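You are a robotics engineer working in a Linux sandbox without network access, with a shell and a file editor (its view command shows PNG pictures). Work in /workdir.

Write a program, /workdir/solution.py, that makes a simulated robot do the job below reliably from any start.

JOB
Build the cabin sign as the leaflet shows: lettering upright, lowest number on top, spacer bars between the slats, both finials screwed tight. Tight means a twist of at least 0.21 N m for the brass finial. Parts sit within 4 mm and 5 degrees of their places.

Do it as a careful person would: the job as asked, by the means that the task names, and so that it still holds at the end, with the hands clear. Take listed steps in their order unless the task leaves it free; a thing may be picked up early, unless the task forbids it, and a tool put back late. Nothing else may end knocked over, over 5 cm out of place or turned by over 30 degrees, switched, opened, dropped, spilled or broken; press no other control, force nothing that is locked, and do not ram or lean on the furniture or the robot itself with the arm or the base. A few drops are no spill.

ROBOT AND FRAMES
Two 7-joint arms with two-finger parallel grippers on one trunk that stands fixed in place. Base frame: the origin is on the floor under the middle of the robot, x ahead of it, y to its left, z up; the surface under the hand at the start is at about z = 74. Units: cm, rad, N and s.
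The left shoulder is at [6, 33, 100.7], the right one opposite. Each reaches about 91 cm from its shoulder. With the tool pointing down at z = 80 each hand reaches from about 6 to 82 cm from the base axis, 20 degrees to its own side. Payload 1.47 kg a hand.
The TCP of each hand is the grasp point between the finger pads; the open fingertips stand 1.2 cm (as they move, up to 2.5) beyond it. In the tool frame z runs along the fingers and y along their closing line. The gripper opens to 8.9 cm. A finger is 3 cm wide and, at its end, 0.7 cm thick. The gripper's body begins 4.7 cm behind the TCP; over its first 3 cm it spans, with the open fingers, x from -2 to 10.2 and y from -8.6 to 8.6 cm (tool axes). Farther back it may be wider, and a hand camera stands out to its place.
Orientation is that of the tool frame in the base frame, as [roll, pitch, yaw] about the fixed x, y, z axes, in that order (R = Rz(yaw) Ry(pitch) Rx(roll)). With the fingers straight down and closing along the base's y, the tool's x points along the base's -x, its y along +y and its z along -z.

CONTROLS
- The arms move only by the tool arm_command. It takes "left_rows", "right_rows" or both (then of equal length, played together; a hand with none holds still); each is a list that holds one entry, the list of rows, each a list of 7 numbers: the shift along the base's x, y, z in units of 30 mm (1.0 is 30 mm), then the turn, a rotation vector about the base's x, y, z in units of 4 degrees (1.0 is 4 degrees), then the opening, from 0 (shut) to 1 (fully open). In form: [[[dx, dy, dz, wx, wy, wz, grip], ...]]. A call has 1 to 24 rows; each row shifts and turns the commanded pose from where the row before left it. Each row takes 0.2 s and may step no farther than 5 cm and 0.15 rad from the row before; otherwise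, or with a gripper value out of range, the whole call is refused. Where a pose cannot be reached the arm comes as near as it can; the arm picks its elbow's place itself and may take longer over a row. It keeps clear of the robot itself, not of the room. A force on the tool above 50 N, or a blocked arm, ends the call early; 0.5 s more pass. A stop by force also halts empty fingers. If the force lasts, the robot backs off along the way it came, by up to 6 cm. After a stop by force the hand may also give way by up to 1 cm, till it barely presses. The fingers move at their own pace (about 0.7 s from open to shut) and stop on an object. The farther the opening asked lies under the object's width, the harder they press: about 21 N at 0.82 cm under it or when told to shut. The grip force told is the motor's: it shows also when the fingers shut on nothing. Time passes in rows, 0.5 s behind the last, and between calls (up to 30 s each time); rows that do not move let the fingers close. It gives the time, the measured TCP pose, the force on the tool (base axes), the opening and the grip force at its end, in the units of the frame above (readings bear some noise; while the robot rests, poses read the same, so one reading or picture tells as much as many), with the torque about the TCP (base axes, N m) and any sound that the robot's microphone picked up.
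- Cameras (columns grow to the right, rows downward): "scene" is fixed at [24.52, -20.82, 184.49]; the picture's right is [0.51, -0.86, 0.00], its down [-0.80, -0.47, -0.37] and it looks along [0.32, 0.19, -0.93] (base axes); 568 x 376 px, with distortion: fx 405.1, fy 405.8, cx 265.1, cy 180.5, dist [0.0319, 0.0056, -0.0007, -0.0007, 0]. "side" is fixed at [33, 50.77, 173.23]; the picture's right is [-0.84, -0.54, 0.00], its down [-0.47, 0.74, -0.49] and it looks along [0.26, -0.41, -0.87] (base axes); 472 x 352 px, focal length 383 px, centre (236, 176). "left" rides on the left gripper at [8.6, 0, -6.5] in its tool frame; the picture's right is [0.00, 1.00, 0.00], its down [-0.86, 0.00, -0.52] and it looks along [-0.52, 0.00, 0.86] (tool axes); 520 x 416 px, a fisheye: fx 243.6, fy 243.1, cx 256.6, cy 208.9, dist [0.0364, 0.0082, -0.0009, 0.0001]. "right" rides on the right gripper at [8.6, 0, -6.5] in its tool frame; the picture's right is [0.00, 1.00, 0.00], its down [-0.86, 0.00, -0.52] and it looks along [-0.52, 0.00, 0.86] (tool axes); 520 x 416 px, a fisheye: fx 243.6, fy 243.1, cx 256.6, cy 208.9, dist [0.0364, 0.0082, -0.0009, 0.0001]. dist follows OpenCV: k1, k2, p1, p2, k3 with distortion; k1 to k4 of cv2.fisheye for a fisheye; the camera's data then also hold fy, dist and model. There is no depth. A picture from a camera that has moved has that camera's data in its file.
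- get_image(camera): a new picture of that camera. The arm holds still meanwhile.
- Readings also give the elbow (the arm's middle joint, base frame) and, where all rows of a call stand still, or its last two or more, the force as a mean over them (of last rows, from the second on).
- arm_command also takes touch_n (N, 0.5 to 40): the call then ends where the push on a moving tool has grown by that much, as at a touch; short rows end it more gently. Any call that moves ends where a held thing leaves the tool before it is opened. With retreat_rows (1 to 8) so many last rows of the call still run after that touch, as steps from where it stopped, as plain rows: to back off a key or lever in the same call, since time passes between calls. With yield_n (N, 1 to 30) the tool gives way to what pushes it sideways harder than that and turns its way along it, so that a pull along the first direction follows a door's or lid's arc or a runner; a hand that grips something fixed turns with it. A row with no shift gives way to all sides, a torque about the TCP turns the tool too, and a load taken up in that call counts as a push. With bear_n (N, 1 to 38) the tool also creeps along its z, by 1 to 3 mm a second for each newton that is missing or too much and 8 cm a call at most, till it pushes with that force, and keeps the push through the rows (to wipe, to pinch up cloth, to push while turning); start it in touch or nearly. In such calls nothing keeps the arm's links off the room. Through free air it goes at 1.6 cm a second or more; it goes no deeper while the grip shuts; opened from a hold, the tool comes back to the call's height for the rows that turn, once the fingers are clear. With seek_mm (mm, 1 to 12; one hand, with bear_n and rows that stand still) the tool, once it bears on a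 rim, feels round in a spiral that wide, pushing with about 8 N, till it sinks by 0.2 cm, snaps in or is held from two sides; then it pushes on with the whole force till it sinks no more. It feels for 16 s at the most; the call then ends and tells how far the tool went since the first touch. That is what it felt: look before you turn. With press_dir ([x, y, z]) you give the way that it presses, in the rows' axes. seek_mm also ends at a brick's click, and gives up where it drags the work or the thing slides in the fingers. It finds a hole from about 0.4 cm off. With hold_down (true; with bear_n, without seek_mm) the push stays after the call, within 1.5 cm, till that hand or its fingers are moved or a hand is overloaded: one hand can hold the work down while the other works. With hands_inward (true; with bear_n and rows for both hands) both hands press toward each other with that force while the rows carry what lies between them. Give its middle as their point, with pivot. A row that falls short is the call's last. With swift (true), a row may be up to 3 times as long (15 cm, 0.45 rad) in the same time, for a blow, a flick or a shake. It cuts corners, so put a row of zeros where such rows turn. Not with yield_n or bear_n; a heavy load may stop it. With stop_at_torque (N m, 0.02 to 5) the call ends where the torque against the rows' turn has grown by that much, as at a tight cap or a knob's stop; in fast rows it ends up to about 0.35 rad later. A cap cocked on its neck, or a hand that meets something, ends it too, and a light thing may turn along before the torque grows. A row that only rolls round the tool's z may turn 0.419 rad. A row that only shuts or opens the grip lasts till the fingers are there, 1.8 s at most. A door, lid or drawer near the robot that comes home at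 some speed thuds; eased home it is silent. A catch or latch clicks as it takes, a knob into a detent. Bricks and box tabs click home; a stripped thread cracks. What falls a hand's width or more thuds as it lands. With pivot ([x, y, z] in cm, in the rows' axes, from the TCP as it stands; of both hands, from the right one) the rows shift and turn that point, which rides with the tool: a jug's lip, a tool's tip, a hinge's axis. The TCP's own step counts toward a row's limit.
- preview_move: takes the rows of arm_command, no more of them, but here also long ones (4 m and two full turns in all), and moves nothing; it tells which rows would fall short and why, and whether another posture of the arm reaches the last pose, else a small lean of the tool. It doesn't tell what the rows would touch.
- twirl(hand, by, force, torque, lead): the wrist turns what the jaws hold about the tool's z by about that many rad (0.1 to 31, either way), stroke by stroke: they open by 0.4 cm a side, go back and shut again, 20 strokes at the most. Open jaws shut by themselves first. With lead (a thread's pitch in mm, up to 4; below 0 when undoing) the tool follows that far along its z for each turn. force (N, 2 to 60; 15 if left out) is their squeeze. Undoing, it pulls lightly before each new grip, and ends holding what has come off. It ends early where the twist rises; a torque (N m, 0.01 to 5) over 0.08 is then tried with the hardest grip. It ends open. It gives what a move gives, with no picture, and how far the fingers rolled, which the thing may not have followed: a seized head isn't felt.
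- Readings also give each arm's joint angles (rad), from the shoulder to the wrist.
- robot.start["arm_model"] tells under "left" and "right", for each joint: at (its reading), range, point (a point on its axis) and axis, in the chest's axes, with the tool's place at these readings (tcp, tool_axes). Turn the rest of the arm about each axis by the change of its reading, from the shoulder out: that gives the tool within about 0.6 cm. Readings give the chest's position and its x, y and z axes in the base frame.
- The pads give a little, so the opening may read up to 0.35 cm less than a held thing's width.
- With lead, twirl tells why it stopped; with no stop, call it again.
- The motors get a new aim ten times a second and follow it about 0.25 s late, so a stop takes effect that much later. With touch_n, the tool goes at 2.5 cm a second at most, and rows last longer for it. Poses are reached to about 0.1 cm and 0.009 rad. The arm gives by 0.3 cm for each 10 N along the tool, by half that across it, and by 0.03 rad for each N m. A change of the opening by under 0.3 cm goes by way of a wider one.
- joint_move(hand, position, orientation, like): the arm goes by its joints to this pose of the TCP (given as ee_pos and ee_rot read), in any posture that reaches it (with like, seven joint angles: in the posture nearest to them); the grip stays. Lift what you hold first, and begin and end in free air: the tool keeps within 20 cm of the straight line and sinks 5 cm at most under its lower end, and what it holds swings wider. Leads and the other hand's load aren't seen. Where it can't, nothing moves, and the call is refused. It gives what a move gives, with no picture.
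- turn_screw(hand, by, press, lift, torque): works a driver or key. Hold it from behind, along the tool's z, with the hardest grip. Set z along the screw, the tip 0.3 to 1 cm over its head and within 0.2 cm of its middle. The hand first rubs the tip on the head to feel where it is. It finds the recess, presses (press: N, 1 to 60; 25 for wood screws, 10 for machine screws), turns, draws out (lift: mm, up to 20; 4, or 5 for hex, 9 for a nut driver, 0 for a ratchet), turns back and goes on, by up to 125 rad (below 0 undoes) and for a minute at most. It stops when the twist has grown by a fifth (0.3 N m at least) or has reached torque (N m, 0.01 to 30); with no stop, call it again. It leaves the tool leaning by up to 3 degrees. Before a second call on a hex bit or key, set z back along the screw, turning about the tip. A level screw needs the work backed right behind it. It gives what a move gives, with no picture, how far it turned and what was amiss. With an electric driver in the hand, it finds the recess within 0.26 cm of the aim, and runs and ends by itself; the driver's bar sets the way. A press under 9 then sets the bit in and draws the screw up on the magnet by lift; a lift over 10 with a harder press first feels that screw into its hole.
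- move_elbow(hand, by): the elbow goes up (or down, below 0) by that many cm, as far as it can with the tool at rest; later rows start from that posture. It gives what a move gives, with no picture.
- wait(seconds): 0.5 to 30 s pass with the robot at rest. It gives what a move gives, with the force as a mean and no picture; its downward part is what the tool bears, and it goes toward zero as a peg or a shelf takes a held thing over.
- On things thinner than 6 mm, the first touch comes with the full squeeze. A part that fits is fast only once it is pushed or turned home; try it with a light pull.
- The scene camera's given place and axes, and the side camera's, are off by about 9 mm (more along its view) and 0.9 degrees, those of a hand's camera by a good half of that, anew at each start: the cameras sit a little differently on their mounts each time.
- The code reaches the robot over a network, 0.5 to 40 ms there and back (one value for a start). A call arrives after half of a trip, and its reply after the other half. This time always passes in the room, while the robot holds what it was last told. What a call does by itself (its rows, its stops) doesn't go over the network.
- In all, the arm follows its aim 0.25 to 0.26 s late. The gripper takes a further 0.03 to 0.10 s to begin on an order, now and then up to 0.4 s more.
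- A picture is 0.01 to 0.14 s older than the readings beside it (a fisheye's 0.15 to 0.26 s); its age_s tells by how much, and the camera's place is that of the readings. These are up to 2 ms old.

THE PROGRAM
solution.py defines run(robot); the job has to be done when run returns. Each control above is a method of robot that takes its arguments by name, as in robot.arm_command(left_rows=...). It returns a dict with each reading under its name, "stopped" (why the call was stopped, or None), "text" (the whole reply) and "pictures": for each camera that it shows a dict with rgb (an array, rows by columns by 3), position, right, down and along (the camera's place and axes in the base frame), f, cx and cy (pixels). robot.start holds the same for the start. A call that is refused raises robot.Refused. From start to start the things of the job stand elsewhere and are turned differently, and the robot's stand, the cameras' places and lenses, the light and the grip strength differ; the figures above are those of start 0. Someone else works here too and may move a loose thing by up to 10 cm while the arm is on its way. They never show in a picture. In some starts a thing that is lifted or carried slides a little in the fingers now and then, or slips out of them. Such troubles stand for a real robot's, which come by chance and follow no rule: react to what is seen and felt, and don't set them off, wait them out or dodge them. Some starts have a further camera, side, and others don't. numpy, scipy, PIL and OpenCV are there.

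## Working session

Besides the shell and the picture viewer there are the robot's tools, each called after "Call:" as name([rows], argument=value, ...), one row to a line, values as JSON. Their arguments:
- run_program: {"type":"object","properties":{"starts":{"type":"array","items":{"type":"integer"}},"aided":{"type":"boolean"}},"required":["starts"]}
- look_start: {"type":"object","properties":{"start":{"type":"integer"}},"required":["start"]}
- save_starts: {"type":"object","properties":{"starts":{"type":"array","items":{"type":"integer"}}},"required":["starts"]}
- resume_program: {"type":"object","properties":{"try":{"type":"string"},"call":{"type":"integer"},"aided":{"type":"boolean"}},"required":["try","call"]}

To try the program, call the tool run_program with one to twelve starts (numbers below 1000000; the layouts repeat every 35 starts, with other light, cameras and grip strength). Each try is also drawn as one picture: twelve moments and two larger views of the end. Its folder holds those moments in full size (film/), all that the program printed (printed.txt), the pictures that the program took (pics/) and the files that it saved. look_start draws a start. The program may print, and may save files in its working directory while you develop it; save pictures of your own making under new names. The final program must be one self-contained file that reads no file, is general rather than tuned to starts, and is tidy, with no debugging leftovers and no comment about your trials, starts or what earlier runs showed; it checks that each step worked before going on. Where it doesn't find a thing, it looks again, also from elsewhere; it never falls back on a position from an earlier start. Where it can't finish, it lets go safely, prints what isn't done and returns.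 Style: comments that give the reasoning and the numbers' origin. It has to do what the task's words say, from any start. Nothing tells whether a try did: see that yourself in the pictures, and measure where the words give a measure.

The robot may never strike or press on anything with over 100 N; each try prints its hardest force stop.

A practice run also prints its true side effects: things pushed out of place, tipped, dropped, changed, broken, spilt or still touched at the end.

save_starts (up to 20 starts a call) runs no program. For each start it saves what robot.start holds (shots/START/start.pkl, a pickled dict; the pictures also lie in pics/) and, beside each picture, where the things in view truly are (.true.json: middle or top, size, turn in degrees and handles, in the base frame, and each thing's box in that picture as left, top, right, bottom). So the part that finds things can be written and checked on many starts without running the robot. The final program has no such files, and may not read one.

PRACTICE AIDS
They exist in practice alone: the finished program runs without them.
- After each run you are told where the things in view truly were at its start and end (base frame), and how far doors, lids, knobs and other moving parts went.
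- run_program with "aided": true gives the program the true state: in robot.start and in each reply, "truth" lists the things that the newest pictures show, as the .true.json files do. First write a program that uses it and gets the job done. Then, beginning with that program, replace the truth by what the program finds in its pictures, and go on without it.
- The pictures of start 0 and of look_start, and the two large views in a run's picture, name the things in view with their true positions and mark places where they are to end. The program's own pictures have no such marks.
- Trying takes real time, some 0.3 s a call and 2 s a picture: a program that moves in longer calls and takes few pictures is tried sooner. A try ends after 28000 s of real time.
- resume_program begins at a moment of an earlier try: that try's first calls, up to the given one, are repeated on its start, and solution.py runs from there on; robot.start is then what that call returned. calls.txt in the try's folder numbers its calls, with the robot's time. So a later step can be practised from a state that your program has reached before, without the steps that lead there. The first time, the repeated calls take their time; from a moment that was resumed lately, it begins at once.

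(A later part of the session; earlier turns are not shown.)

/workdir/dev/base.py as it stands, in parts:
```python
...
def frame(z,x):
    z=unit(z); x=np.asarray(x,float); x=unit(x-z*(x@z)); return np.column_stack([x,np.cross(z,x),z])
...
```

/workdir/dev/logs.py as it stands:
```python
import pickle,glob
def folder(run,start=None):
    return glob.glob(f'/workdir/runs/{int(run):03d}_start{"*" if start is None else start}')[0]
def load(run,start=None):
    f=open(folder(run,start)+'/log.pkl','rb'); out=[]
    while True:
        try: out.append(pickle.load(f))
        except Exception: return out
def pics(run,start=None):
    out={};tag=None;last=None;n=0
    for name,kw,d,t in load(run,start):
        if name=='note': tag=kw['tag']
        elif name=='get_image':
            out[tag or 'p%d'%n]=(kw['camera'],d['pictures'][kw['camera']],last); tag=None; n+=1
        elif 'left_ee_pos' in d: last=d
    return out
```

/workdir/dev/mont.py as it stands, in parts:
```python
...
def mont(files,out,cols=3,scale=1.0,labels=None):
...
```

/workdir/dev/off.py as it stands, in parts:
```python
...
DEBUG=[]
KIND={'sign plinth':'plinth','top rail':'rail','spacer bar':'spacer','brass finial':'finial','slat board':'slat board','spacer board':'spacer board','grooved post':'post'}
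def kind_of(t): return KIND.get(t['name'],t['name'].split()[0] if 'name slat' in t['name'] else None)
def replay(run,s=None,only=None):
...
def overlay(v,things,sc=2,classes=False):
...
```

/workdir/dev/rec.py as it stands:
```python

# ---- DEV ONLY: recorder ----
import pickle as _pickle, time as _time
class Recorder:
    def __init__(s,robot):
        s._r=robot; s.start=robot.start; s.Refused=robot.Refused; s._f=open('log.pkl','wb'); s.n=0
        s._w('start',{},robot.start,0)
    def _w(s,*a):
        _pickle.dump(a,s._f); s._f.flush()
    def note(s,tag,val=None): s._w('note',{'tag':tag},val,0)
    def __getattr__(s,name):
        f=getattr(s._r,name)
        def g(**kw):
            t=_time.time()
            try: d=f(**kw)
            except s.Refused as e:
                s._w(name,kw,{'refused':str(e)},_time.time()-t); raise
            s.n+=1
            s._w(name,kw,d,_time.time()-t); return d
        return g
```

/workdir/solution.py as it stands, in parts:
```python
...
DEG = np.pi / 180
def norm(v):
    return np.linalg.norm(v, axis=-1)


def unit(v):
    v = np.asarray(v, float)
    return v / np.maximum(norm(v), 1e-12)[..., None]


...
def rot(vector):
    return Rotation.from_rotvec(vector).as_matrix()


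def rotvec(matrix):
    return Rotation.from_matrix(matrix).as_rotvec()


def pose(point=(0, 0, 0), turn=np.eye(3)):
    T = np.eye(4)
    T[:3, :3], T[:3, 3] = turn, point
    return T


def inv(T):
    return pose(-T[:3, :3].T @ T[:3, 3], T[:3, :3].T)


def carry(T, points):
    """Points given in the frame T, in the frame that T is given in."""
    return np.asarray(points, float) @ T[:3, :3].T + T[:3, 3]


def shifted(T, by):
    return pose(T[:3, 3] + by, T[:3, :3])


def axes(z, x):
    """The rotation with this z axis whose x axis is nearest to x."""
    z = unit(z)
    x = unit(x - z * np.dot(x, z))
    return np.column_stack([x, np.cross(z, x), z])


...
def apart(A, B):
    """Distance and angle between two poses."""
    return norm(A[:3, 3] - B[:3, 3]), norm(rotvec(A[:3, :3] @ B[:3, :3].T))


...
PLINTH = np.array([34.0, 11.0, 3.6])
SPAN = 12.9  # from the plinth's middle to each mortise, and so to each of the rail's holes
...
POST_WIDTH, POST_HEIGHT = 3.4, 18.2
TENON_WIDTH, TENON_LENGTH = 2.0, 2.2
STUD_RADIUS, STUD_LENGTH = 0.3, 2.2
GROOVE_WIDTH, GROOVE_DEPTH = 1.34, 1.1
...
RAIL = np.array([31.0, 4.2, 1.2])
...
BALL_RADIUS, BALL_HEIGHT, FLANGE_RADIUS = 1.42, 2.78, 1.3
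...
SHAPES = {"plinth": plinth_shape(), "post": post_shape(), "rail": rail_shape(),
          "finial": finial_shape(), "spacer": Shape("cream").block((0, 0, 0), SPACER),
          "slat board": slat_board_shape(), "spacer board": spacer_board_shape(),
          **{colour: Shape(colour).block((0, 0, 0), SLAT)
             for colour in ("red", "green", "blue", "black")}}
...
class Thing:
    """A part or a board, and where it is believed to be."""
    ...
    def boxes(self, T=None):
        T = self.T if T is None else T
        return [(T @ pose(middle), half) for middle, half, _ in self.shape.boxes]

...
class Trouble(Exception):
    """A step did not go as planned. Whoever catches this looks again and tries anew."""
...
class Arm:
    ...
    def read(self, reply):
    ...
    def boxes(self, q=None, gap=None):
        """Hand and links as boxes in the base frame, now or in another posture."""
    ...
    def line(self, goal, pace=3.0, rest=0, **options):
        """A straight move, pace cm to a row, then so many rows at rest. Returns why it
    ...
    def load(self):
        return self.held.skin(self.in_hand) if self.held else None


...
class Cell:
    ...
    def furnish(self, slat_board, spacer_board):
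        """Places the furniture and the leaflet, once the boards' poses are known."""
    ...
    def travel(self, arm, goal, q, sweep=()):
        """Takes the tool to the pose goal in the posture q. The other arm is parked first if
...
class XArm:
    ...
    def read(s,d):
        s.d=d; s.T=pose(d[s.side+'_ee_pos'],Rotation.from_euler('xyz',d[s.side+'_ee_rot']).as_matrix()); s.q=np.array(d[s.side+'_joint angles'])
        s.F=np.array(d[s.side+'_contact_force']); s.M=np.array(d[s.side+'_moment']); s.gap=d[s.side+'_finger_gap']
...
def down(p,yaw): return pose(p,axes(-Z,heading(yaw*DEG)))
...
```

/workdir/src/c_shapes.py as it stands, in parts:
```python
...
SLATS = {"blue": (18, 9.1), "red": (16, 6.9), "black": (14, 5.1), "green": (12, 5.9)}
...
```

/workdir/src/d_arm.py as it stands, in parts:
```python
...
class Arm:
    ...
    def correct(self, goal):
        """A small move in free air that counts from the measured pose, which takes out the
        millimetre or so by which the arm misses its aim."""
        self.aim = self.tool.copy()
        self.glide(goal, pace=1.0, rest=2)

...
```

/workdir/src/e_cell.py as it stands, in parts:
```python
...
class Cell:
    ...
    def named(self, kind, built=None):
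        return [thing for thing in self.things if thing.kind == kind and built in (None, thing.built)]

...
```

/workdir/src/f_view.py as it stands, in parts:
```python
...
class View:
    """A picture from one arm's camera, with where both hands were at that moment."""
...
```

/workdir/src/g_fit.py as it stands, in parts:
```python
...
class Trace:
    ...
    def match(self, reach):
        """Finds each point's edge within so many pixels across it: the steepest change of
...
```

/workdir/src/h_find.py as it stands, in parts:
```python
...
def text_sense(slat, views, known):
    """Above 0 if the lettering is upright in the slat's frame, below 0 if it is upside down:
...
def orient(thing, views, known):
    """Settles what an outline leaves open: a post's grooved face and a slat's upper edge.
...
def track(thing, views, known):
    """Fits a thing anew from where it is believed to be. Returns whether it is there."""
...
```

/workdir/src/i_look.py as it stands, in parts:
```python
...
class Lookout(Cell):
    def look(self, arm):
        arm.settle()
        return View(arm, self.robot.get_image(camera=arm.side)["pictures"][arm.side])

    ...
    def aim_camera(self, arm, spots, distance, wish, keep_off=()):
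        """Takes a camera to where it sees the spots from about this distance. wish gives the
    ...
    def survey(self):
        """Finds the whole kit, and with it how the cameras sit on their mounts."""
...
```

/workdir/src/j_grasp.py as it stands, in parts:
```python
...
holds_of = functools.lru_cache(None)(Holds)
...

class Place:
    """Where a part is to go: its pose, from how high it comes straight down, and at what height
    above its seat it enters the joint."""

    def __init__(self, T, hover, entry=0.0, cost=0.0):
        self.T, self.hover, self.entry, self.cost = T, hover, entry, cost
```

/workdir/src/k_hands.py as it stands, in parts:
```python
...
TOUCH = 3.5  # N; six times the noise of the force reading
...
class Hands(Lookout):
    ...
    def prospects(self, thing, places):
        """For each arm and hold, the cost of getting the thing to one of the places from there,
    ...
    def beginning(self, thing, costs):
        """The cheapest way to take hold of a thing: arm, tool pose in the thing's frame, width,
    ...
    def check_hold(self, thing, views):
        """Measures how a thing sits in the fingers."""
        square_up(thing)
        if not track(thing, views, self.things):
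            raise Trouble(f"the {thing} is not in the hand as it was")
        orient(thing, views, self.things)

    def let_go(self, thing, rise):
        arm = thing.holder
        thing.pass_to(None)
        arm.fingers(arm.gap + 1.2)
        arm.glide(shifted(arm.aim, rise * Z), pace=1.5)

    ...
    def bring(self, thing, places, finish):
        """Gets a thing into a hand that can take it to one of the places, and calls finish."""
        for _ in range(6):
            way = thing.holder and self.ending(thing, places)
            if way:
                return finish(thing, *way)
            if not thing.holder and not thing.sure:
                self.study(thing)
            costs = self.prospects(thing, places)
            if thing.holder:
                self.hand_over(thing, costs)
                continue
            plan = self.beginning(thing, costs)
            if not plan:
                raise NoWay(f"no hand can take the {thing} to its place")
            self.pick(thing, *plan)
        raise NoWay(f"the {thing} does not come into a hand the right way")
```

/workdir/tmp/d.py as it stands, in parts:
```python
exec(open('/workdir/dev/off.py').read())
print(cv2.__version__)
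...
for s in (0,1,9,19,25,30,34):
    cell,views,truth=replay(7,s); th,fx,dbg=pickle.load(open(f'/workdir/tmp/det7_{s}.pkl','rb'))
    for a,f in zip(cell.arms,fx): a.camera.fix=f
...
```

View /workdir/tmp/a.png

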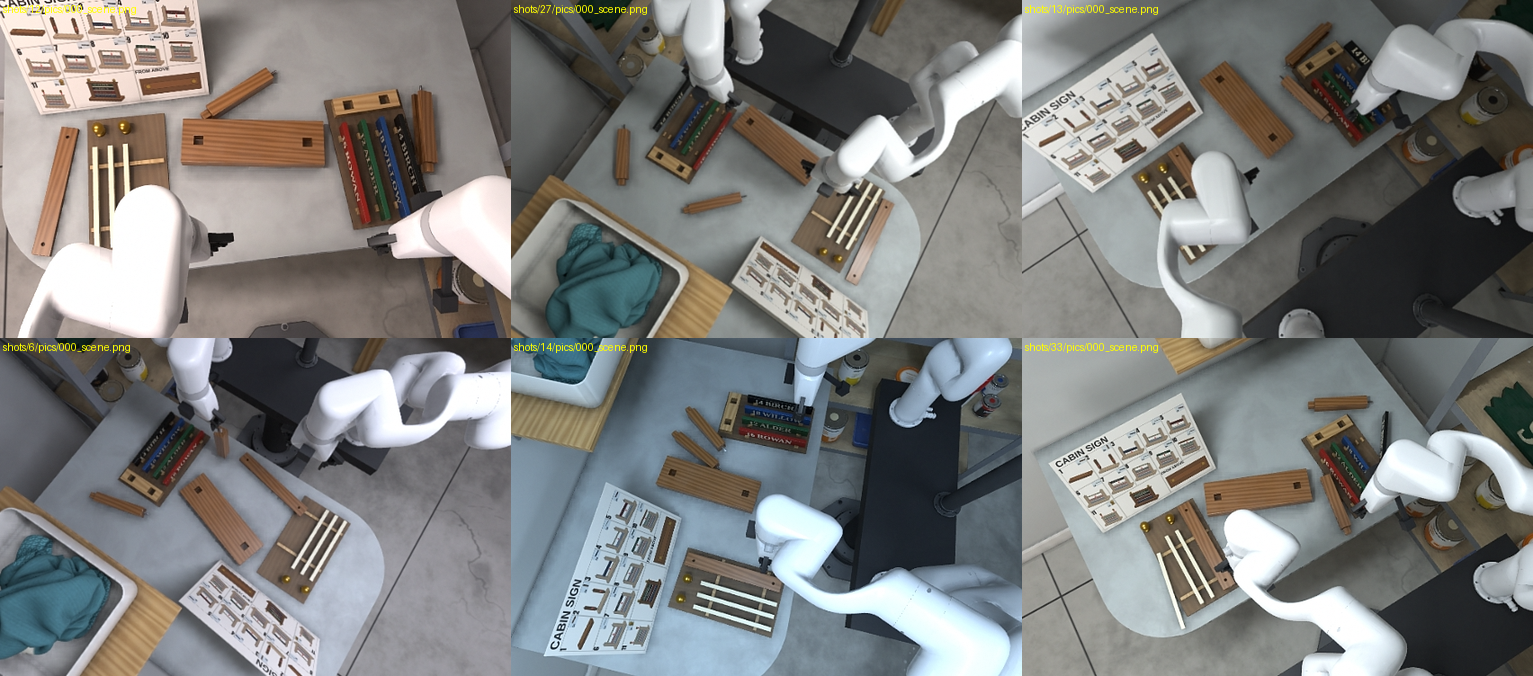

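```bash
cd /workdir && python3 - <<'E'
import re
p='src/j_grasp.py'; s=open(p).read()
s=s[:s.index('class Place:')]+'''class Place:
    """Where a part is to go: its pose, and from how high it comes straight down."""

    def __init__(self, T, cost=0.0):
        self.T, self.cost, self.hover, self.entry = T, cost, 6.0, 0.0


class Joint:
    """A place in the sign. It goes with the parts that are there already (mates): each offers
    a mortise, groove or stud at the point mouth of its own frame. The seat's pose is local,
    counted from midway between the mouths, and the part enters them from entry cm above it."""

    def __init__(self, mates, mouth, local, entry, cost=0.0):
        self.mates, self.mouth, self.local, self.entry, self.cost = mates, mouth, local, entry, cost
        self.hover = entry + (STUD_LENGTH if entry > STUD_LENGTH else 0) + 2.2

    @property
    def mouths(self):
        return np.array([carry(mate.T, self.mouth) for mate in self.mates])

    @property
    def T(self):
        mouths = self.mouths
        along = mouths[1] - mouths[0] if len(mouths) > 1 else self.mates[0].T[:3, 0]
        return pose(mouths.mean(0), axes(Z, along)) @ self.local
'''
open(p,'w').write(s)
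p='src/k_hands.py'; s=open(p).read()
s=s.replace('''            if way:
                return finish(thing, *way)
''','''            if way:
                finish(thing, *way)
                if not thing.holder:
                    return
                continue
''').replace("for _ in range(6):\n            way","for _ in range(8):\n            way")
open(p,'w').write(s)
E
cat > src/m_sign.py <<'E'


# --------------------------------------------------------------------------------------
# Building the sign.
# --------------------------------------------------------------------------------------
TWIST = 0.3  # N m: the 0.21 asked for, and a margin for the reading


class Builder(Hands):
    def joints(self, kind):
        """The places in the sign that the next part of this kind may take."""
        posts, top = self.named("post", built=True), POST_HEIGHT / 2
        if kind == "post":
            joints = [Joint(self.named("plinth"), (end * SPAN, 0, PLINTH[2] / 2),
                            pose(top * Z, axes(Z, -end * X)), TENON_LENGTH) for end in (-1, 1)]
        elif kind == "finial":
            sunk = STUD_LENGTH - RAIL[2]
            joints = [Joint([post], (top + STUD_LENGTH) * Z, pose((BALL_HEIGHT - sunk) * Z, rot(k * np.pi / 4 * Z)), sunk)
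                      for post in posts for k in range(8)]
        else:
            half = SHAPES[kind].half[2]
            if kind == "rail":
                mouth, entry = (top + STUD_LENGTH) * Z, STUD_LENGTH
            else:
                stack = sum(2 * part.shape.half[2] for part in self.things
                            if part.built and part.kind in (*SLATS, "spacer"))
                mouth, entry = ((POST_WIDTH - GROOVE_DEPTH) / 2, 0, top), POST_HEIGHT - stack
            # Slats are lettered on both faces, and the other bars have no right way up.
            rolls = {"spacer": (0, 90, 180, 270), "rail": (0, 180)}.get(kind, [0])
            joints = [Joint(posts, mouth, pose((half - entry) * Z, rot(yaw * Z) @ rot(roll * DEG * X)), entry)
                      for yaw in (0, np.pi) for roll in rolls]
        return [joint for joint in joints
                if all(apart(joint.T, part.T)[0] > 1 for part in self.named(kind, built=True))]

    def watch(self, thing, joint, postures):
        """Gives the other hand's camera a view of the joint, out of the working arm's way."""
        arm, normal = thing.holder, self.named("plinth")[0].T[:3, 1]
        swept = [box for q in np.linspace(*postures, 4) for box in arm.boxes(q)]
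        spots = np.vstack([joint.mouths + rise * Z for rise in (-1, 0.5, 2)])
        self.aim_camera(arm.other, spots, 26 if len(joint.mates) > 1 else 20,
                        lambda out: 3 * np.abs(out[:, 2] - 0.75) - 2 * np.abs(unit(out * [1, 1, 0]) @ normal), swept)

    def measure(self, thing, joint):
        """Measures a part in the hand and its mates in the same pictures."""
        views = [self.look(arm) for arm in self.arms]
        self.check_hold(thing, views)
        for mate in joint.mates:
            if not track(mate, views, self.things):
                raise Trouble(f"the {mate} is not where it was")
        off = inv(joint.T) @ thing.T
        print("   off", np.round(joint.T[:3, :3] @ off[:3, 3], 2), np.round(rotvec(off[:3, :3]) / DEG, 1), "hold", np.round(thing.local[:3, 3], 2))

    def fit_in(self, thing, joint, postures):
        arm = thing.holder

        def over(height):
            return shifted(joint.T @ inv(thing.local), height * Z)

        self.travel(arm, over(joint.hover), postures[1], postures)
        self.watch(thing, joint, postures)
        self.measure(thing, joint)
        arm.correct(over(joint.hover))
        arm.correct(over(joint.entry + 0.5))
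        self.measure(thing, joint)
        arm.correct(over(joint.entry + 0.5))
        self.measure(thing, joint)
        for depth in (0.3, -0.2, -0.5, -0.9):
            stopped = arm.line(over(joint.entry + depth), pace=0.1, rest=3, touch_n=TOUCH)
            print("   depth", depth, stopped, arm.force, arm.moment, np.round(arm.tool[:3, 3] - over(joint.entry)[:3, 3], 2))
            if stopped:
                break
        if thing.kind == "finial":
            reply = arm.call("twirl", hand=arm.side, by=31, torque=TWIST, lead=1.0)
            print(reply["text"])
            raise SystemExit
        self.measure(thing, joint)
        if stopped or apart(thing.T, joint.T)[1] > 0.03:
            raise SystemExit
        stopped = arm.line(over(-0.15), pace=0.4, touch_n=TOUCH)
        print("   seat", stopped, arm.force, arm.moment, np.round(arm.tool[:3, 3] - over(0)[:3, 3], 2))
        if arm.tool[2, 3] - over(0)[2, 3] > 0.4:
            self.measure(thing, joint)
            raise SystemExit
        self.let_go(thing, joint.hover)
        thing.local, thing.level, thing.built = joint.T, True, True
        views = [self.look(arm) for arm in self.arms]
        print("   built", track(thing, views, self.things), np.round(apart(thing.T, joint.T), 3))

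    def build(self, first=0):
        slats = sorted(SLATS, key=SLATS.get, reverse=True)  # the lowest number ends on top
        order = ["post", "post", slats[0], *(kind for slat in slats[1:] for kind in ("spacer", slat)),
                 "rail", "finial", "finial"]
        for kind in order[sum(thing.built for thing in self.things):]:
            CHECKPOINT(self, kind)
            thing = min(self.named(kind, built=False), key=lambda thing: norm(thing.T[:2, 3]))
            self.bring(thing, self.joints(kind), self.fit_in)


def run(robot):
    builder = Builder(robot)
    RESTORE(builder)
    try:
        if not builder.things:
            builder.survey()
        builder.build()
    except SystemExit:
        pass
E
cat > dev/hooks.py <<'E'

# ---- DEV ONLY: hooks ----
import builtins as _b, traceback as _tb, base64 as _b64, zlib as _zl
np.set_printoptions(precision=2, suppress=True, linewidth=200)
_REC=[None]; _OUT=[None]; _T0=_time.time()
def print(*a, **k):
    n=_REC[0].n if _REC[0] else 0
    _b.print(f'[{n} {_time.time()-_T0:.0f}s]',*a,file=_OUT[0],flush=True)
    if a and isinstance(a[0],str) and not a[0].startswith(' ') and _OUT[0]: _b.print(f'[{n}]',*[str(x)[:150] for x in a])
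class _Dbg(list):
    def append(s,x): print('      dbg',*x)
DEBUG=_Dbg()
def CHECKPOINT(c,tag):
    st=dict(things=[(t.kind,t.local.tolist(),t.holder and t.holder.side,t.level,bool(t.sure),t.built) for t in c.things],
            arms=[(a.bias.tolist(),a.aim.tolist(),a.grip,a.camera.fix.tolist(),{k:v for k,v in _START[0]['pictures'][a.side].items() if k in('f','fy','cx','cy','dist')},a.camera.size,a.tool.tolist()) for a in c.arms],
            start={k:_START[0][k] for k in('arm_model','chest position','chest axes')})
    print('  == checkpoint',tag)
    if _REC[0]: _REC[0].note('ck',(tag,_REC[0].n,st))
_START=[None]
def RESTORE(c):
    if not _STATE: return
    for a,(b,aim,g,fix,_,_,tool) in zip(c.arms,_STATE['arms']):
        a.bias=np.array(b); a.aim=np.array(aim); a.grip=g; a.camera.fix=np.array(fix); a.tool=np.array(tool)
    for kind,T,h,level,sure,built in _STATE['things']:
        t=Thing(kind,np.array(T)); t.level,t.sure,t.built=level,sure,built
        if h: t.holder=getattr(c,h); t.holder.held=t
        c.things.append(t)
    c.furnish(c.named('slat board')[0].T,c.named('spacer board')[0].T); c.unseen=[]
_run=run
def run(robot):
    _OUT[0]=open('out.txt','w')
    if _STATE:
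        robot.start.update(_STATE['start'])
        robot.start['pictures']={s:dict(a[4],rgb=np.zeros((*a[5][::-1],3),np.uint8)) for s,a in zip(('left','right'),_STATE['arms'])}
    _START[0]=robot.start
    r=_REC[0]=Recorder(robot); r.n=_CALL0; r.note('state',(_STATE,_CALL0))
    try: _run(r)
    except Exception: print(_tb.format_exc()[-1500:]); _b.print(_tb.format_exc()[-900:])
    print('end; cpu %.0f s, wall %.0f s'%(_time.process_time(),_time.time()-_T0))
E
cat > dev/build.py <<'E'
# usage: build.py [final | RUN START CHECKPOINT_CALL]
import sys,glob,re,pickle,base64,zlib; sys.path.insert(0,'/workdir/dev')
src=''.join(open(f).read().rstrip('\n')+'\n' if i==0 else '\n\n'+open(f).read().strip('\n')+'\n' for i,f in enumerate(sorted(glob.glob('/workdir/src/*.py'))))
if sys.argv[1:]==['final']:
    src=''.join(l for l in src.splitlines(True) if not re.match(r'\s*(DEBUG\.append|CHECKPOINT|RESTORE|print\(f?" )',l))
    open('/workdir/solution.py','w').write(src); sys.exit()
state,call=None,0
if len(sys.argv)>1:
    from logs import load
    cks=[d for n,kw,d,t in load(sys.argv[1],sys.argv[2]) if n=='note' and kw['tag']=='ck']
    print([(t,n) for t,n,_ in cks])
    tag,call,state=[c for c in cks if len(sys.argv)<4 or c[1]<=int(sys.argv[3])][-1]; print('resume at call',call,tag)
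blob=base64.b64encode(zlib.compress(pickle.dumps(state))).decode()
open('/workdir/solution.py','w').write(src+open('/workdir/dev/rec.py').read()+open('/workdir/dev/hooks.py').read()+f'_STATE=_pickle.loads(_zl.decompress(_b64.b64decode("{blob}"))); _CALL0={call}\n')
compile(open('/workdir/solution.py').read(),'solution.py','exec')
E
python3 dev/build.py && python3 - <<'E'
exec(open('/workdir/dev/off.py').read())
import time
# offline dry check of the planning on a detected layout
for s in (1,2):
    cell,views,truth=replay(7,s)
    L=load(7,s)
    class R: start=L[0][2]
    b=Builder(R)
    things,fixes,_=pickle.load(open(f'/workdir/tmp/det7_{s}.pkl','rb'))
    b.things=[Thing(k,T) for k,T in things]
    for a,f in zip(cell.arms,fixes): a.camera.fix=f
    for t in b.things:
        if t.kind in SLATS: print(t.kind,t.T[2,2].round(2),round(text_sense(t,views,b.things),3))
        orient(t,views,b.things)
    b.furnish(b.named('slat board')[0].T,b.named('spacer board')[0].T); b.unseen=[]
    for kind in ['post','post','blue','spacer','red','spacer','black','spacer','green','rail','finial','finial']:
        t0=time.time()
        thing=b.named(kind,False)[0]; js=b.joints(kind)
        costs=b.prospects(thing,js); t1=time.time()
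        plan=b.beginning(thing,costs)
        print(s,kind,len(holds_of(kind).T),len(js),[np.isfinite(c).sum() for c in costs.values()],plan and (plan[0].side,(thing.T@plan[1])[:3,2],plan[3]),round(t1-t0,1),round(time.time()-t1,1))
        thing.local=js[0].T; thing.built=True
E
```

```text
red 1.0 0.494
green 1.0 0.501
blue 1.0 0.285
black 1.0 0.693
1 post 248 2 [np.int64(248), np.int64(248)] ('right', array([ 0.47,  0.17, -0.87]), np.float64(5.2)) 0.9 0.3
1 post 248 1 [np.int64(248), np.int64(248)] ('right', array([-0.,  0., -1.]), np.float64(5.2)) 0.6 0.3
1 blue 260 2 [np.int64(260), np.int64(260)] ('right', array([ 0., -0., -1.]), np.float64(3.0)) 0.8 0.2
1 spacer 264 8 [np.int64(264), np.int64(264)] ('right', array([ 0.26,  0.  , -0.97]), np.float64(3.0)) 2.7 0.2
1 red 260 2 [np.int64(260), np.int64(260)] ('left', array([ 0., -0., -1.]), np.float64(3.0)) 0.8 0.2
1 spacer 264 8 [np.int64(264), np.int64(264)] ('left', array([ 0.,  0., -1.]), np.float64(1.9)) 2.4 0.3
1 black 260 2 [np.int64(260), np.int64(260)] ('right', array([ 0., -0., -1.]), np.float64(3.0)) 0.7 0.3
1 spacer 264 8 [np.int64(264), np.int64(264)] ('left', array([ 0., -0., -1.]), np.float64(3.0)) 2.5 0.2
1 green 260 2 [np.int64(260), np.int64(260)] ('right', array([ 0., -0., -1.]), np.float64(3.0)) 0.8 0.2
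1 rail 252 4 [np.int64(252), np.int64(252)] ('left', array([-0., -0., -1.]), np.float64(6.0)) 1.3 0.2
1 finial 168 16 [np.int64(24), np.int64(24)] ('left', array([-0.,  0., -1.]), np.float64(4.64)) 1.4 0.0
1 finial 168 8 [np.int64(24), np.int64(24)] ('left', array([ 0.,  0., -1.]), np.float64(4.64)) 0.7 0.0
red 1.0 0.473
green 1.0 0.507
blue 1.0 0.309
black 0.99 0.719
2 post 248 2 [np.int64(248), np.int64(248)] ('right', array([-0.02, -0.04, -1.  ]), np.float64(5.2)) 0.8 0.3
2 post 248 1 [np.int64(248), np.int64(248)] ('right', array([-0.49, -0.06, -0.87]), np.float64(5.2)) 0.6 0.3
2 blue 260 2 [np.int64(260), np.int64(260)] ('left', array([ 0.  , -0.04, -1.  ]), np.float64(3.0)) 0.8 0.2
2 spacer 264 8 [np.int64(264), np.int64(264)] ('right', array([-0.01,  0.27, -0.96]), np.float64(3.0)) 2.6 0.3
2 red 260 2 [np.int64(260), np.int64(260)] ('left', array([ 0.  , -0.03, -1.  ]), np.float64(3.0)) 0.8 0.2
2 spacer 264 8 [np.int64(264), np.int64(264)] ('left', array([ 0.01, -0.11, -0.99]), np.float64(3.0)) 2.5 0.3
2 black 260 2 [np.int64(260), np.int64(260)] ('right', array([-0.  , -0.17, -0.99]), np.float64(3.0)) 0.7 0.2
2 spacer 264 8 [np.int64(264), np.int64(264)] ('left', array([ 0.06, -0.07, -1.  ]), np.float64(3.0)) 2.5 0.3
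2 green 260 2 [np.int64(260), np.int64(260)] ('left', array([ 0.  , -0.06, -1.  ]), np.float64(3.0)) 0.7 0.2
2 rail 252 4 [np.int64(252), np.int64(252)] ('left', array([-0.01, -0.01, -1.  ]), np.float64(6.0)) 1.2 0.3
2 finial 168 16 [np.int64(24), np.int64(24)] ('left', array([-0.04,  0.05, -1.  ]), np.float64(4.64)) 1.2 0.0
2 finial 168 8 [np.int64(24), np.int64(24)] ('left', array([ 0.03, -0.03, -1.  ]), np.float64(4.64)) 0.8 0.0
```

Call:
run_program(starts=[1,31,34], aided=true)

```text
start 1: the program ran to its end; ended at 118 s after 75 calls; force stops 0; side effects: none; picture: runs/008_start1/film.png
truly, at the start (base frame, cm): sign plinth middle [48.1, 5.2, 75.8], turned -25.0 degrees; grooved post middle [68.2, -12.9, 75.7], turned -70.0 degrees; grooved post middle [72.9, -36.8, 75.8], turned 26.0 degrees; blue name slat middle [47.3, -35.0, 76.6], turned -180.0 degrees; spacer bar middle [46.4, 35.0, 76.2], turned -179.0 degrees; red name slat middle [47.3, -25.8, 76.6], turned -180.0 degrees; spacer bar middle [46.3, 32.4, 76.2], turned -179.0 degrees; black name slat middle [57.9, -44.3, 75.8], turned -171.0 degrees; spacer bar middle [46.4, 28.8, 76.2], turned -179.0 degrees; green name slat middle [47.3, -30.4, 76.6], turned -180.0 degrees; top rail middle [50.0, 23.1, 76.2], turned -179.0 degrees; brass finial middle [62.8, 35.4, 76.9], turned 91.0 degrees; brass finial middle [62.9, 29.2, 76.9], turned 91.0 degrees; slat board middle [50.8, -32.7, 75.5], turned -90.0 degrees; spacer board middle [49.9, 28.9, 74.8], turned -89.0 degrees
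truly, at the end (base frame, cm): sign plinth middle [48.1, 5.2, 75.8], turned -25.0 degrees; grooved post middle [59.3, -2.0, 87.8], turned 155.0 degrees; grooved post middle [72.9, -36.8, 75.8], turned 26.0 degrees; blue name slat middle [47.3, -35.0, 76.6], turned -180.0 degrees; spacer bar middle [46.4, 35.0, 76.2], turned -179.0 degrees; red name slat middle [47.3, -25.8, 76.6], turned -180.0 degrees; spacer bar middle [46.3, 32.4, 76.2], turned -179.0 degrees; black name slat middle [57.9, -44.3, 75.8], turned -171.0 degrees; spacer bar middle [46.4, 28.8, 76.2], turned -179.0 degrees; green name slat middle [47.3, -30.4, 76.6], turned -180.0 degrees; top rail middle [50.0, 23.1, 76.2], turned -179.0 degrees; brass finial middle [62.8, 35.4, 76.9], turned 91.0 degrees; brass finial middle [62.9, 29.2, 76.9], turned 91.0 degrees; spacer board middle [49.9, 28.9, 74.8], turned -89.0 degrees; cabin sign leaflet middle [79.8, 29.0, 87.3], turned -92.0 degrees; slat board middle [50.8, -32.7, 75.5], turned -90.0 degrees
[75] Traceback (most recent call last):
  File "solution.py", line 1920, in run
    try: _run(r)
         ~~~~^^^
  File "solution.py", line 1861, in run
 
Traceback (most recent call last):
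  File "solution.py", line 1920, in run
    try: _run(r)
         ~~~~^^^
  File "solution.py", line 1861, in run
    builder.build()
    ~~~~~~~~~~~~~^^
  File "solution.py", line 1852, in build
    self.bring(thing, self.joints(kind), self.fit_in)
    ~~~~~~~~~~^^^^^^^^^^^^^^^^^^^^^^^^^^^^^^^^^^^^^^^
  File "solution.py", line 1747, in bring
    self.study(thing)
    ~~~~~~~~~~^^^^^^^
  File "solution.py", line 1446, in study
    views = self.circle(carry(thing.T, CORNERS * thing.shape.half), 27, 3)
  File "solution.py", line 1369, in circle
    raise Trouble("no camera can get a view")
<run_path>.Trouble: no camera can get a view

[75] end; cpu 28 s, wall 117 s

start 31: the program ran to its end; ended at 95 s after 48 calls; force stops 1, the hardest at 50 N; side effects: cabin post is still touched; picture: runs/008_start31/film.png
truly, at the start (base frame, cm): sign plinth middle [47.5, 7.1, 75.8], turned -171.0 degrees; grooved post middle [42.4, -14.4, 75.7], turned 38.0 degrees; grooved post middle [69.8, -23.0, 75.7], turned 20.0 degrees; blue name slat middle [45.2, -34.9, 76.6], turned 174.0 degrees; spacer bar middle [48.8, 36.4, 76.2], turned 175.0 degrees; red name slat middle [46.1, -25.7, 76.6], turned 174.0 degrees; spacer bar middle [48.5, 32.9, 76.2], turned 175.0 degrees; black name slat middle [44.8, -39.5, 76.6], turned 174.0 degrees; spacer bar middle [48.1, 29.3, 76.2], turned 175.0 degrees; green name slat middle [45.7, -30.3, 76.6], turned 174.0 degrees; top rail middle [51.1, 23.2, 76.2], turned 175.0 degrees; brass finial middle [65.1, 34.0, 76.9], turned 85.0 degrees; brass finial middle [64.6, 27.8, 76.9], turned 85.0 degrees; slat board middle [48.9, -32.9, 75.5], turned -96.0 degrees; spacer board middle [51.6, 29.0, 74.8],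 turned -95.0 degrees
truly, at the end (base frame, cm): sign plinth middle [47.5, 7.1, 75.8], turned -171.0 degrees; grooved post middle [60.9, 8.0, 94.1], turned 102.0 degrees; grooved post middle [69.8, -23.0, 75.7], turned 20.0 degrees; blue name slat middle [45.2, -34.9, 76.6], turned 174.0 degrees; spacer bar middle [48.8, 36.4, 76.2], turned 175.0 degrees; red name slat middle [46.1, -25.7, 76.6], turned 174.0 degrees; spacer bar middle [48.5, 32.9, 76.2], turned 175.0 degrees; black name slat middle [44.8, -39.5, 76.6], turned 174.0 degrees; spacer bar middle [48.1, 29.3, 76.2], turned 175.0 degrees; green name slat middle [45.7, -30.3, 76.6], turned 174.0 degrees; top rail middle [51.1, 23.2, 76.2], turned 175.0 degrees; brass finial middle [65.1, 34.0, 76.9], turned 85.0 degrees; brass finial middle [64.6, 27.8, 76.9], turned 85.0 degrees; spacer board middle [51.6, 29.0, 74.8], turned -95.0 degrees; cabin sign leaflet middle [81.2, 27.7, 87.3], turned -92.0 degrees
[48] Traceback (most recent call last):
  File "solution.py", line 1920, in run
    try: _run(r)
         ~~~~^^^
  File "solution.py", line 1861, in run
 
e 1920, in run
    try: _run(r)
         ~~~~^^^
  File "solution.py", line 1861, in run
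    builder.build()
    ~~~~~~~~~~~~~^^
  File "solution.py", line 1852, in build
    self.bring(thing, self.joints(kind), self.fit_in)
    ~~~~~~~~~~^^^^^^^^^^^^^^^^^^^^^^^^^^^^^^^^^^^^^^^
  File "solution.py", line 1742, in bring
    finish(thing, *way)
    ~~~~~~^^^^^^^^^^^^^
  File "solution.py", line 1818, in fit_in
    arm.correct(over(joint.hover))
    ~~~~~~~~~~~^^^^^^^^^^^^^^^^^^^
  File "solution.py", line 551, in correct
    self.glide(goal, pace=1.0, rest=2)
    ~~~~~~~~~~^^^^^^^^^^^^^^^^^^^^^^^^
  File "solution.py", line 545, in glide
    raise Trouble(stopped or f"the {self.side} hand fell short of a pose")
<run_path>.Trouble: stopped in row 14 (left hand): the force on the tool passed its limit at 50 N (the readings are from after the stop); the commanded pose is now the measured one

[48] end; cpu 24 s, wall 90 s

start 34: the program ran to its end; ended at 83 s after 41 calls; force stops 0; side effects: cabin post is still touched; picture: runs/008_start34/film.png
truly, at the start (base frame, cm): sign plinth middle [45.5, 6.7, 75.8], turned 79.0 degrees; grooved post middle [76.4, -4.3, 85.3], turned 157.0 degrees; grooved post middle [73.3, 4.8, 75.7], turned -114.0 degrees; blue name slat middle [52.3, -25.0, 76.6], turned -180.0 degrees; spacer bar middle [52.5, 47.3, 76.2], turned 178.0 degrees; red name slat middle [52.3, -15.8, 76.6], turned -180.0 degrees; spacer bar middle [52.3, 43.8, 76.2], turned 178.0 degrees; black name slat middle [58.5, -35.7, 75.0], turned 170.0 degrees; spacer bar middle [52.2, 40.2, 76.2], turned 178.0 degrees; green name slat middle [52.3, -20.4, 76.6], turned -180.0 degrees; top rail middle [55.4, 34.2, 76.2], turned 178.0 degrees; brass finial middle [68.9, 45.7, 76.9], turned 88.0 degrees; brass finial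 middle [68.6, 39.5, 76.9], turned 88.0 degrees; spacer board middle [55.7, 40.0, 74.8], turned -92.0 degrees; slat board middle [55.8, -22.7, 75.5], turned -90.0 degrees; cabin sign leaflet middle [85.5, 39.3, 87.3], turned -86.0 degrees
truly, at the end (base frame, cm): sign plinth middle [45.5, 6.7, 75.8], turned 79.0 degrees; grooved post middle [76.4, -4.3, 85.3], turned 157.0 degrees; grooved post middle [56.8, 17.1, 88.0], turned -114.0 degrees; blue name slat middle [52.3, -25.0, 76.6], turned -180.0 degrees; spacer bar middle [52.5, 47.3, 76.2], turned 178.0 degrees; red name slat middle [52.3, -15.8, 76.6], turned -180.0 degrees; spacer bar middle [52.3, 43.8, 76.2], turned 178.0 degrees; black name slat middle [58.5, -35.7, 75.0], turned 170.0 degrees; spacer bar middle [52.2, 40.2, 76.2], turned 178.0 degrees; green name slat middle [52.3, -20.4, 76.6], turned -180.0 degrees; top rail middle [55.4, 34.2, 76.2], turned 178.0 degrees; brass finial middle [68.9, 45.7, 76.9], turned 88.0 degrees; brass finial middle [68.6, 39.5, 76.9], turned 88.0 degrees; spacer board middle [55.7, 40.0, 74.8], turned -92.0 degrees; slat board middle [55.8, -22.7, 75.5], turned -90.0 degrees; cabin sign leaflet middle [85.5, 39.3, 87.3], turned -86.0 degrees
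[40] l
    reply = getattr(self.robot, control)(**arguments)
  File "solution.py", line 1878, in g
    try: d=f(**kw)
           ~^^^^^^
er.build()
    ~~~~~~~~~~~~~^^
  File "solution.py", line 1852, in build
    self.bring(thing, self.joints(kind), self.fit_in)
    ~~~~~~~~~~^^^^^^^^^^^^^^^^^^^^^^^^^^^^^^^^^^^^^^^
  File "solution.py", line 1742, in bring
    finish(thing, *way)
    ~~~~~~^^^^^^^^^^^^^
  File "solution.py", line 1815, in fit_in
    self.travel(arm, over(joint.hover), postures[1], postures)
    ~~~~~~~~~~~^^^^^^^^^^^^^^^^^^^^^^^^^^^^^^^^^^^^^^^^^^^^^^^
  File "solution.py", line 694, in travel
    self.follow(arm, path, goal)
    ~~~~~~~~~~~^^^^^^^^^^^^^^^^^
  File "solution.py", line 710, in follow
    arm.swing(q, tools[-1] if path else goal)
    ~~~~~~~~~^^^^^^^^^^^^^^^^^^^^^^^^^^^^^^^^
  File "solution.py", line 564, in swing
    raise NoWay(f"a move of the {self.side} arm was refused: {refusal}") from refusal
<run_path>.NoWay: a move of the left arm was refused: it found no way there; nothing moved

[40] end; cpu 24 s, wall 78 s
```

```bash
cd /workdir && for s in 1 31 34; do echo "--- $s"; grep -v '^ ' runs/008_start$s/out.txt | sed -n '/checkpoint/,$p' | cut -c1-220; done; sed -i "s/    except Exception: print(_tb.format_exc()\[-1500:\]); _b.print(_tb.format_exc()\[-900:\])/    except Exception as e: print(' '+_tb.format_exc()[-2500:]); print('CRASH',repr(e))/" dev/hooks.py
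```

```text
--- 1
[32 59s]   == checkpoint post
[41 73s]       dbg post [0.64 0.23 0.61 0.02 0.04 0.37 0.61]
[41 73s]       dbg track post [(0.61, 0.59), (0.61, 0.59)] [0.14 0.  ]
[44 78s]       dbg track post [(0.79, 0.87)] [0.09 0.01]
[56 97s]       dbg track post [(0.46, 0.29), (0.45, 0.3), (0.56, 0.0)] [0.33 0.03]
[56 97s]       dbg track plinth [(0.54, 0.51), (0.55, 0.52)] [0.03 0.  ]
[56 97s]    off [-0.08 -0.21  4.12] [ 1.7 -0.2 -0.1] hold [-0.74 -0.04  1.19]
[60 100s]       dbg track post [(0.45, 0.0), (0.33, 0.0), (0.52, 0.0)] [2.89 0.03]
[60 101s]       dbg track plinth [(0.52, 0.49), (0.52, 0.49)] [0.06 0.  ]
[60 101s]    off [-0.01 -0.24 -0.18] [ 1.8 -0.1  0. ] hold [ 1.87 -0.04  2.43]
[63 104s]       dbg track post [(0.44, 0.0), (0.38, 0.0), (0.47, 0.0)] [0.55 0.01]
[63 104s]       dbg track plinth [(0.56, 0.61), (0.56, 0.6)] [0.13 0.01]
[63 104s]    off [0.14 0.32 2.18] [-0.4  0.3  0.4] hold [ 2.26 -0.02  2.81]
[64 105s]    depth 0.3 None [-0.15  0.05 -1.57] [-0.02  0.03  0.  ] [ 0.06 -0.02  0.29]
[65 107s]    depth -0.2 None [ 0.11 -0.03 -1.58] [-0.04  0.02  0.01] [-0.01  0.01 -0.17]
[66 108s]    depth -0.5 None [ 0.06  0.14 -1.56] [-0.01  0.    0.  ] [ 0.03  0.03 -0.45]
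[67 109s]    depth -0.9 None [ 0.02 -0.17 -1.6 ] [-0.01 -0.01 -0.02] [ 0.1  -0.05 -0.85]
[69 111s]       dbg track post [(0.41, 0.0), (0.39, 0.0), (0.44, 0.0)] [0.73 0.01]
[69 111s]       dbg track plinth [(0.58, 0.6), (0.55, 0.58)] [0. 0.]
[69 111s]    off [ 0.14 -0.05  0.62] [-0.2 -0.2  0.1] hold [ 2.91 -0.05  3.14]
[70 112s]    seat None [ 0.2  0.7 -1.2] [ 0.    0.04 -0.03] [ 0.04  0.01 -0.16]
[75 115s]       dbg track post [(0.25, -0.04), (0.32, 0.04)] [1.62 0.07]
[75 115s]    built False [0. 0.]
[75 115s]   == checkpoint post
[75 117s] Traceback (most recent call last):
<run_path>.Trouble: no camera can get a view

[75 117s] end; cpu 28 s, wall 117 s
--- 31
[32 56s]   == checkpoint post
[35 67s]       dbg track post [(0.76, 0.8)] [0.18 0.01]
[47 85s]       dbg track post [(0.5, 0.35), (0.47, 0.11), (0.51, 0.0)] [3.69 0.01]
[47 85s]       dbg track plinth [(0.6, 0.76), (0.6, 0.76)] [0.1  0.01]
[47 85s]    off [ 0.05 -0.24  0.69] [-0.6  0.3 90.6] hold [2.23 0.06 2.84]
[48 90s] Traceback (most recent call last):
<run_path>.Trouble: stopped in row 14 (left hand): the force on the tool passed its limit at 50 N (the readings are from after the stop); the commanded pose is now the measured one

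[48 90s] end; cpu 24 s, wall 90 s
--- 34
[31 60s]   == checkpoint post
[34 69s]       dbg track post [(0.81, 0.88)] [0.03 0.01]
[40 78s] l
Refused: it found no way there; nothing moved

The above exception was the direct cause of the following exception:

Traceback (most recent call last):
<run_path>.NoWay: a move of the left arm was refused: it found no way there; nothing moved

[40 78s] end; cpu 24 s, wall 78 s
```

View /workdir/runs/008_start31/film.png

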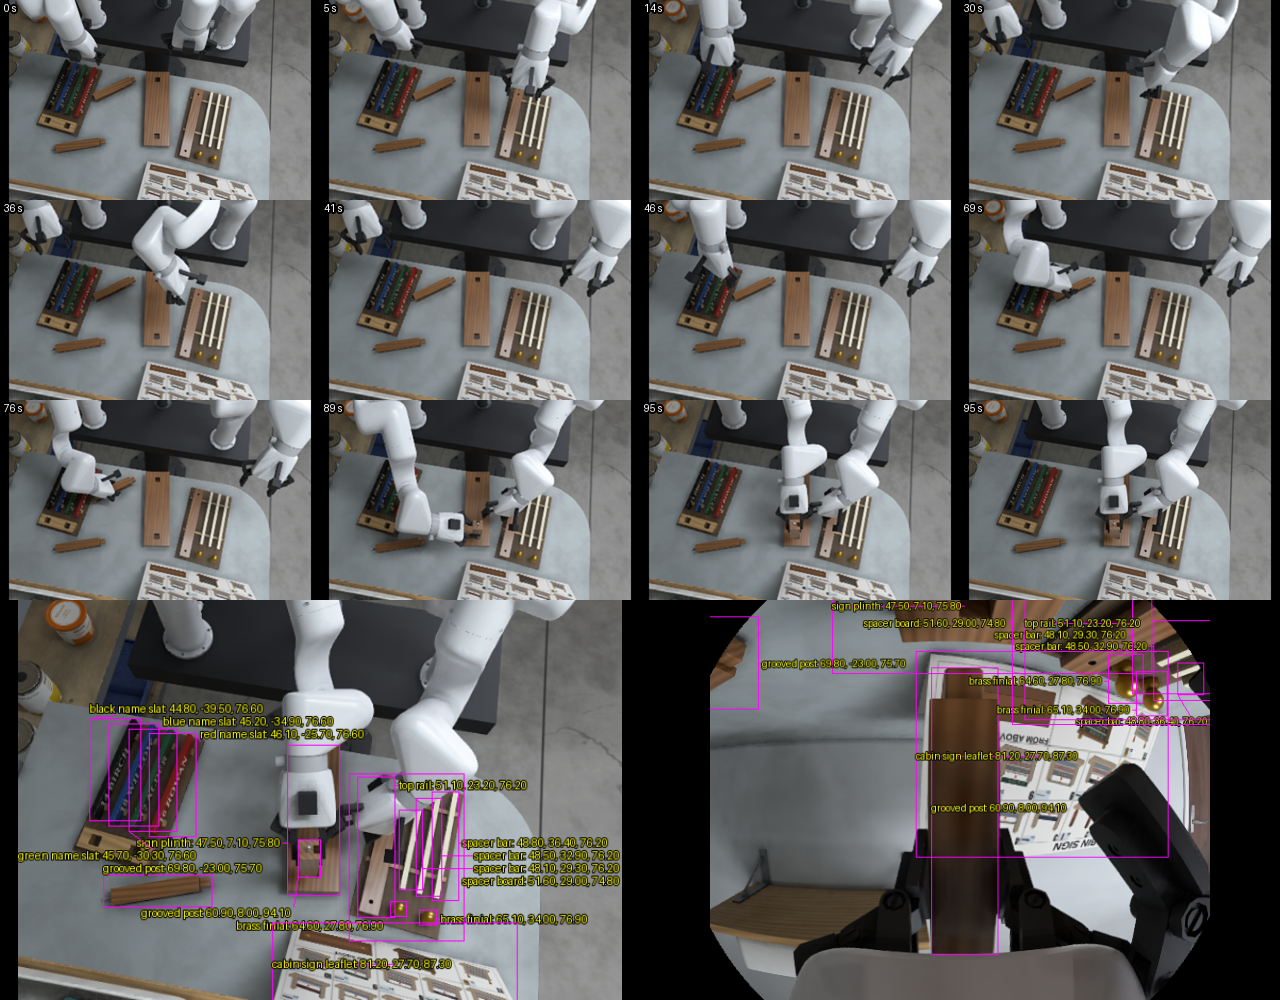

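```bash
cd /workdir && cat >> dev/hooks.py <<'E'
_look=Lookout.look
def _look2(c,arm):
    v=_look(c,arm)
    if _REC[0]: _REC[0].note('look',(_REC[0].n,[(t.kind,t.local.tolist(),t.holder and t.holder.side,t.level,bool(t.sure),t.built) for t in c.things],[a.camera.fix.tolist() for a in c.arms],[a.bias.tolist() for a in c.arms]))
    return v
Lookout.look=_look2
E
cat > dev/rerun.py <<'E'
# re-executes a try's own solution.py against its log (adds 'look' notes if missing); usage RUN START
import sys,os,pickle; sys.path.insert(0,'/workdir/dev')
from logs import *
run,s=sys.argv[1:3]; L=load(run,s)
class R:
    class Refused(Exception): pass
    start=L[0][2]; it=iter([l for l in L[1:] if l[0]!='note'])
    def __getattr__(s,name):
        def f(**kw):
            n,k,d,t=next(s.it); assert n==name,(n,name)
            if 'refused' in d: raise s.Refused(d['refused'])
            return d
        return f
src=open(folder(run,s)+'/solution.py').read(); h=open('/workdir/dev/hooks.py').read()
if '_look2' not in src: src+=h[h.index('_look=Lookout'):]
d=f'/workdir/runs/9{int(run):02d}_start{s}'; os.makedirs(d,exist_ok=True); os.chdir(d)
g={}; exec(compile(src,'solution.py','exec'),g); g['run'](R())
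E
cat >> dev/off.py <<'E'
def snap(run,s,calls,state_at=None):
    """cell as believed at picture call state_at (default: first of calls), and Views of those picture calls"""
    L=load(run,s)
    class R: start=L[0][2]
    cell=Builder(R); views=[]; n=0; truth={}
    notes={d[0]:d for name,kw,d,t in L if name=='note' and kw['tag']=='look'}
    _,things,fixes,bias=notes[state_at or min(c for c in calls if c in notes)]
    for a,f,b in zip(cell.arms,fixes,bias): a.camera.fix=np.array(f); a.bias=np.array(b)
    for name,kw,d,t in L[1:]:
        if name=='note':
            if kw['tag']=='state': n=d[1]
            continue
        if 'refused' in d: continue
        n+=1
        if n>max(calls): break
        if name=='get_image':
            if n in calls:
                views.append(View(getattr(cell,kw['camera']),d['pictures'][kw['camera']])); views[-1].n=n; views[-1].truth=d.get('truth')
        else:
            for a in cell.arms: a.read(d)
    for kind,T,h,level,sure,built in things:
        t=Thing(kind,np.array(T)); t.level,t.sure,t.built=level,sure,built
        if h: t.holder=getattr(cell,h); t.holder.held=t
        cell.things.append(t)
    if things: cell.furnish(cell.named('slat board')[0].T,cell.named('spacer board')[0].T); cell.unseen=[]
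    return cell,views
E
cat > dev/see.py <<'E'
# usage: see.py [c] [x2] run:start:call,call[:stateat] ...   -> tmp/a.png
exec(open('/workdir/dev/off.py').read())
ims=[];lab=[]; cls='c' in sys.argv; sc=next((float(a[1:]) for a in sys.argv[1:] if a[0]=='x'),1)
for a in sys.argv[1:]:
    if ':' not in a: continue
    run,s,calls,*at=a.split(':')
    for c in calls.split(','):
        cell,views=snap(run,s,[int(c)],int(at[0]) if at else None)
        for v in views:
            ims.append(overlay(v,[] if 'raw' in sys.argv else cell.things,sc)); lab.append(f'{run}:{s}:{c}')
            if cls: ims.append(overlay(v,[],sc,True)); lab.append('')
mont(ims,'/workdir/tmp/a.png',min(len(ims),max(1,int(3.3/sc)) if not cls else (4 if sc<1 else 2)),1,lab)
E
export OMP_NUM_THREADS=1 OPENBLAS_NUM_THREADS=1; (python3 dev/rerun.py 8 1 & python3 dev/rerun.py 8 31; wait) 2>&1 | grep -v '^ ' | cut -c1-150; grep -n get_image runs/008_start1/calls.txt | tail -14 | cut -d: -f1 | xargs;  python3 dev/see.py c x1.3 908:1:55,56,60
```

```text
[48] Traceback (most recent call last):
on.py", line 1920, in run
Trouble: stopped in row 14 (left hand): the force on the tool passed its limit at 50 N (the readings are from after the stop); the commanded pose is n

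[48] end; cpu 28 s, wall 28 s
[75] Traceback (most recent call last):
Traceback (most recent call last):
Trouble: no camera can get a view

[75] end; cpu 33 s, wall 33 s
35 38 41 44 54 56 59 60 62 63 68 69 73 75Traceback (most recent call last):
  File "/workdir/dev/see.py", line 8, in <module>
    cell,views=snap(run,s,[int(c)],int(at[0]) if at else None)
               ~~~~^^^^^^^^^^^^^^^^^^^^^^^^^^^^^^^^^^^^^^^^^^^
  File "<string>", line 43, in snap
ValueError: min() iterable argument is empty
```

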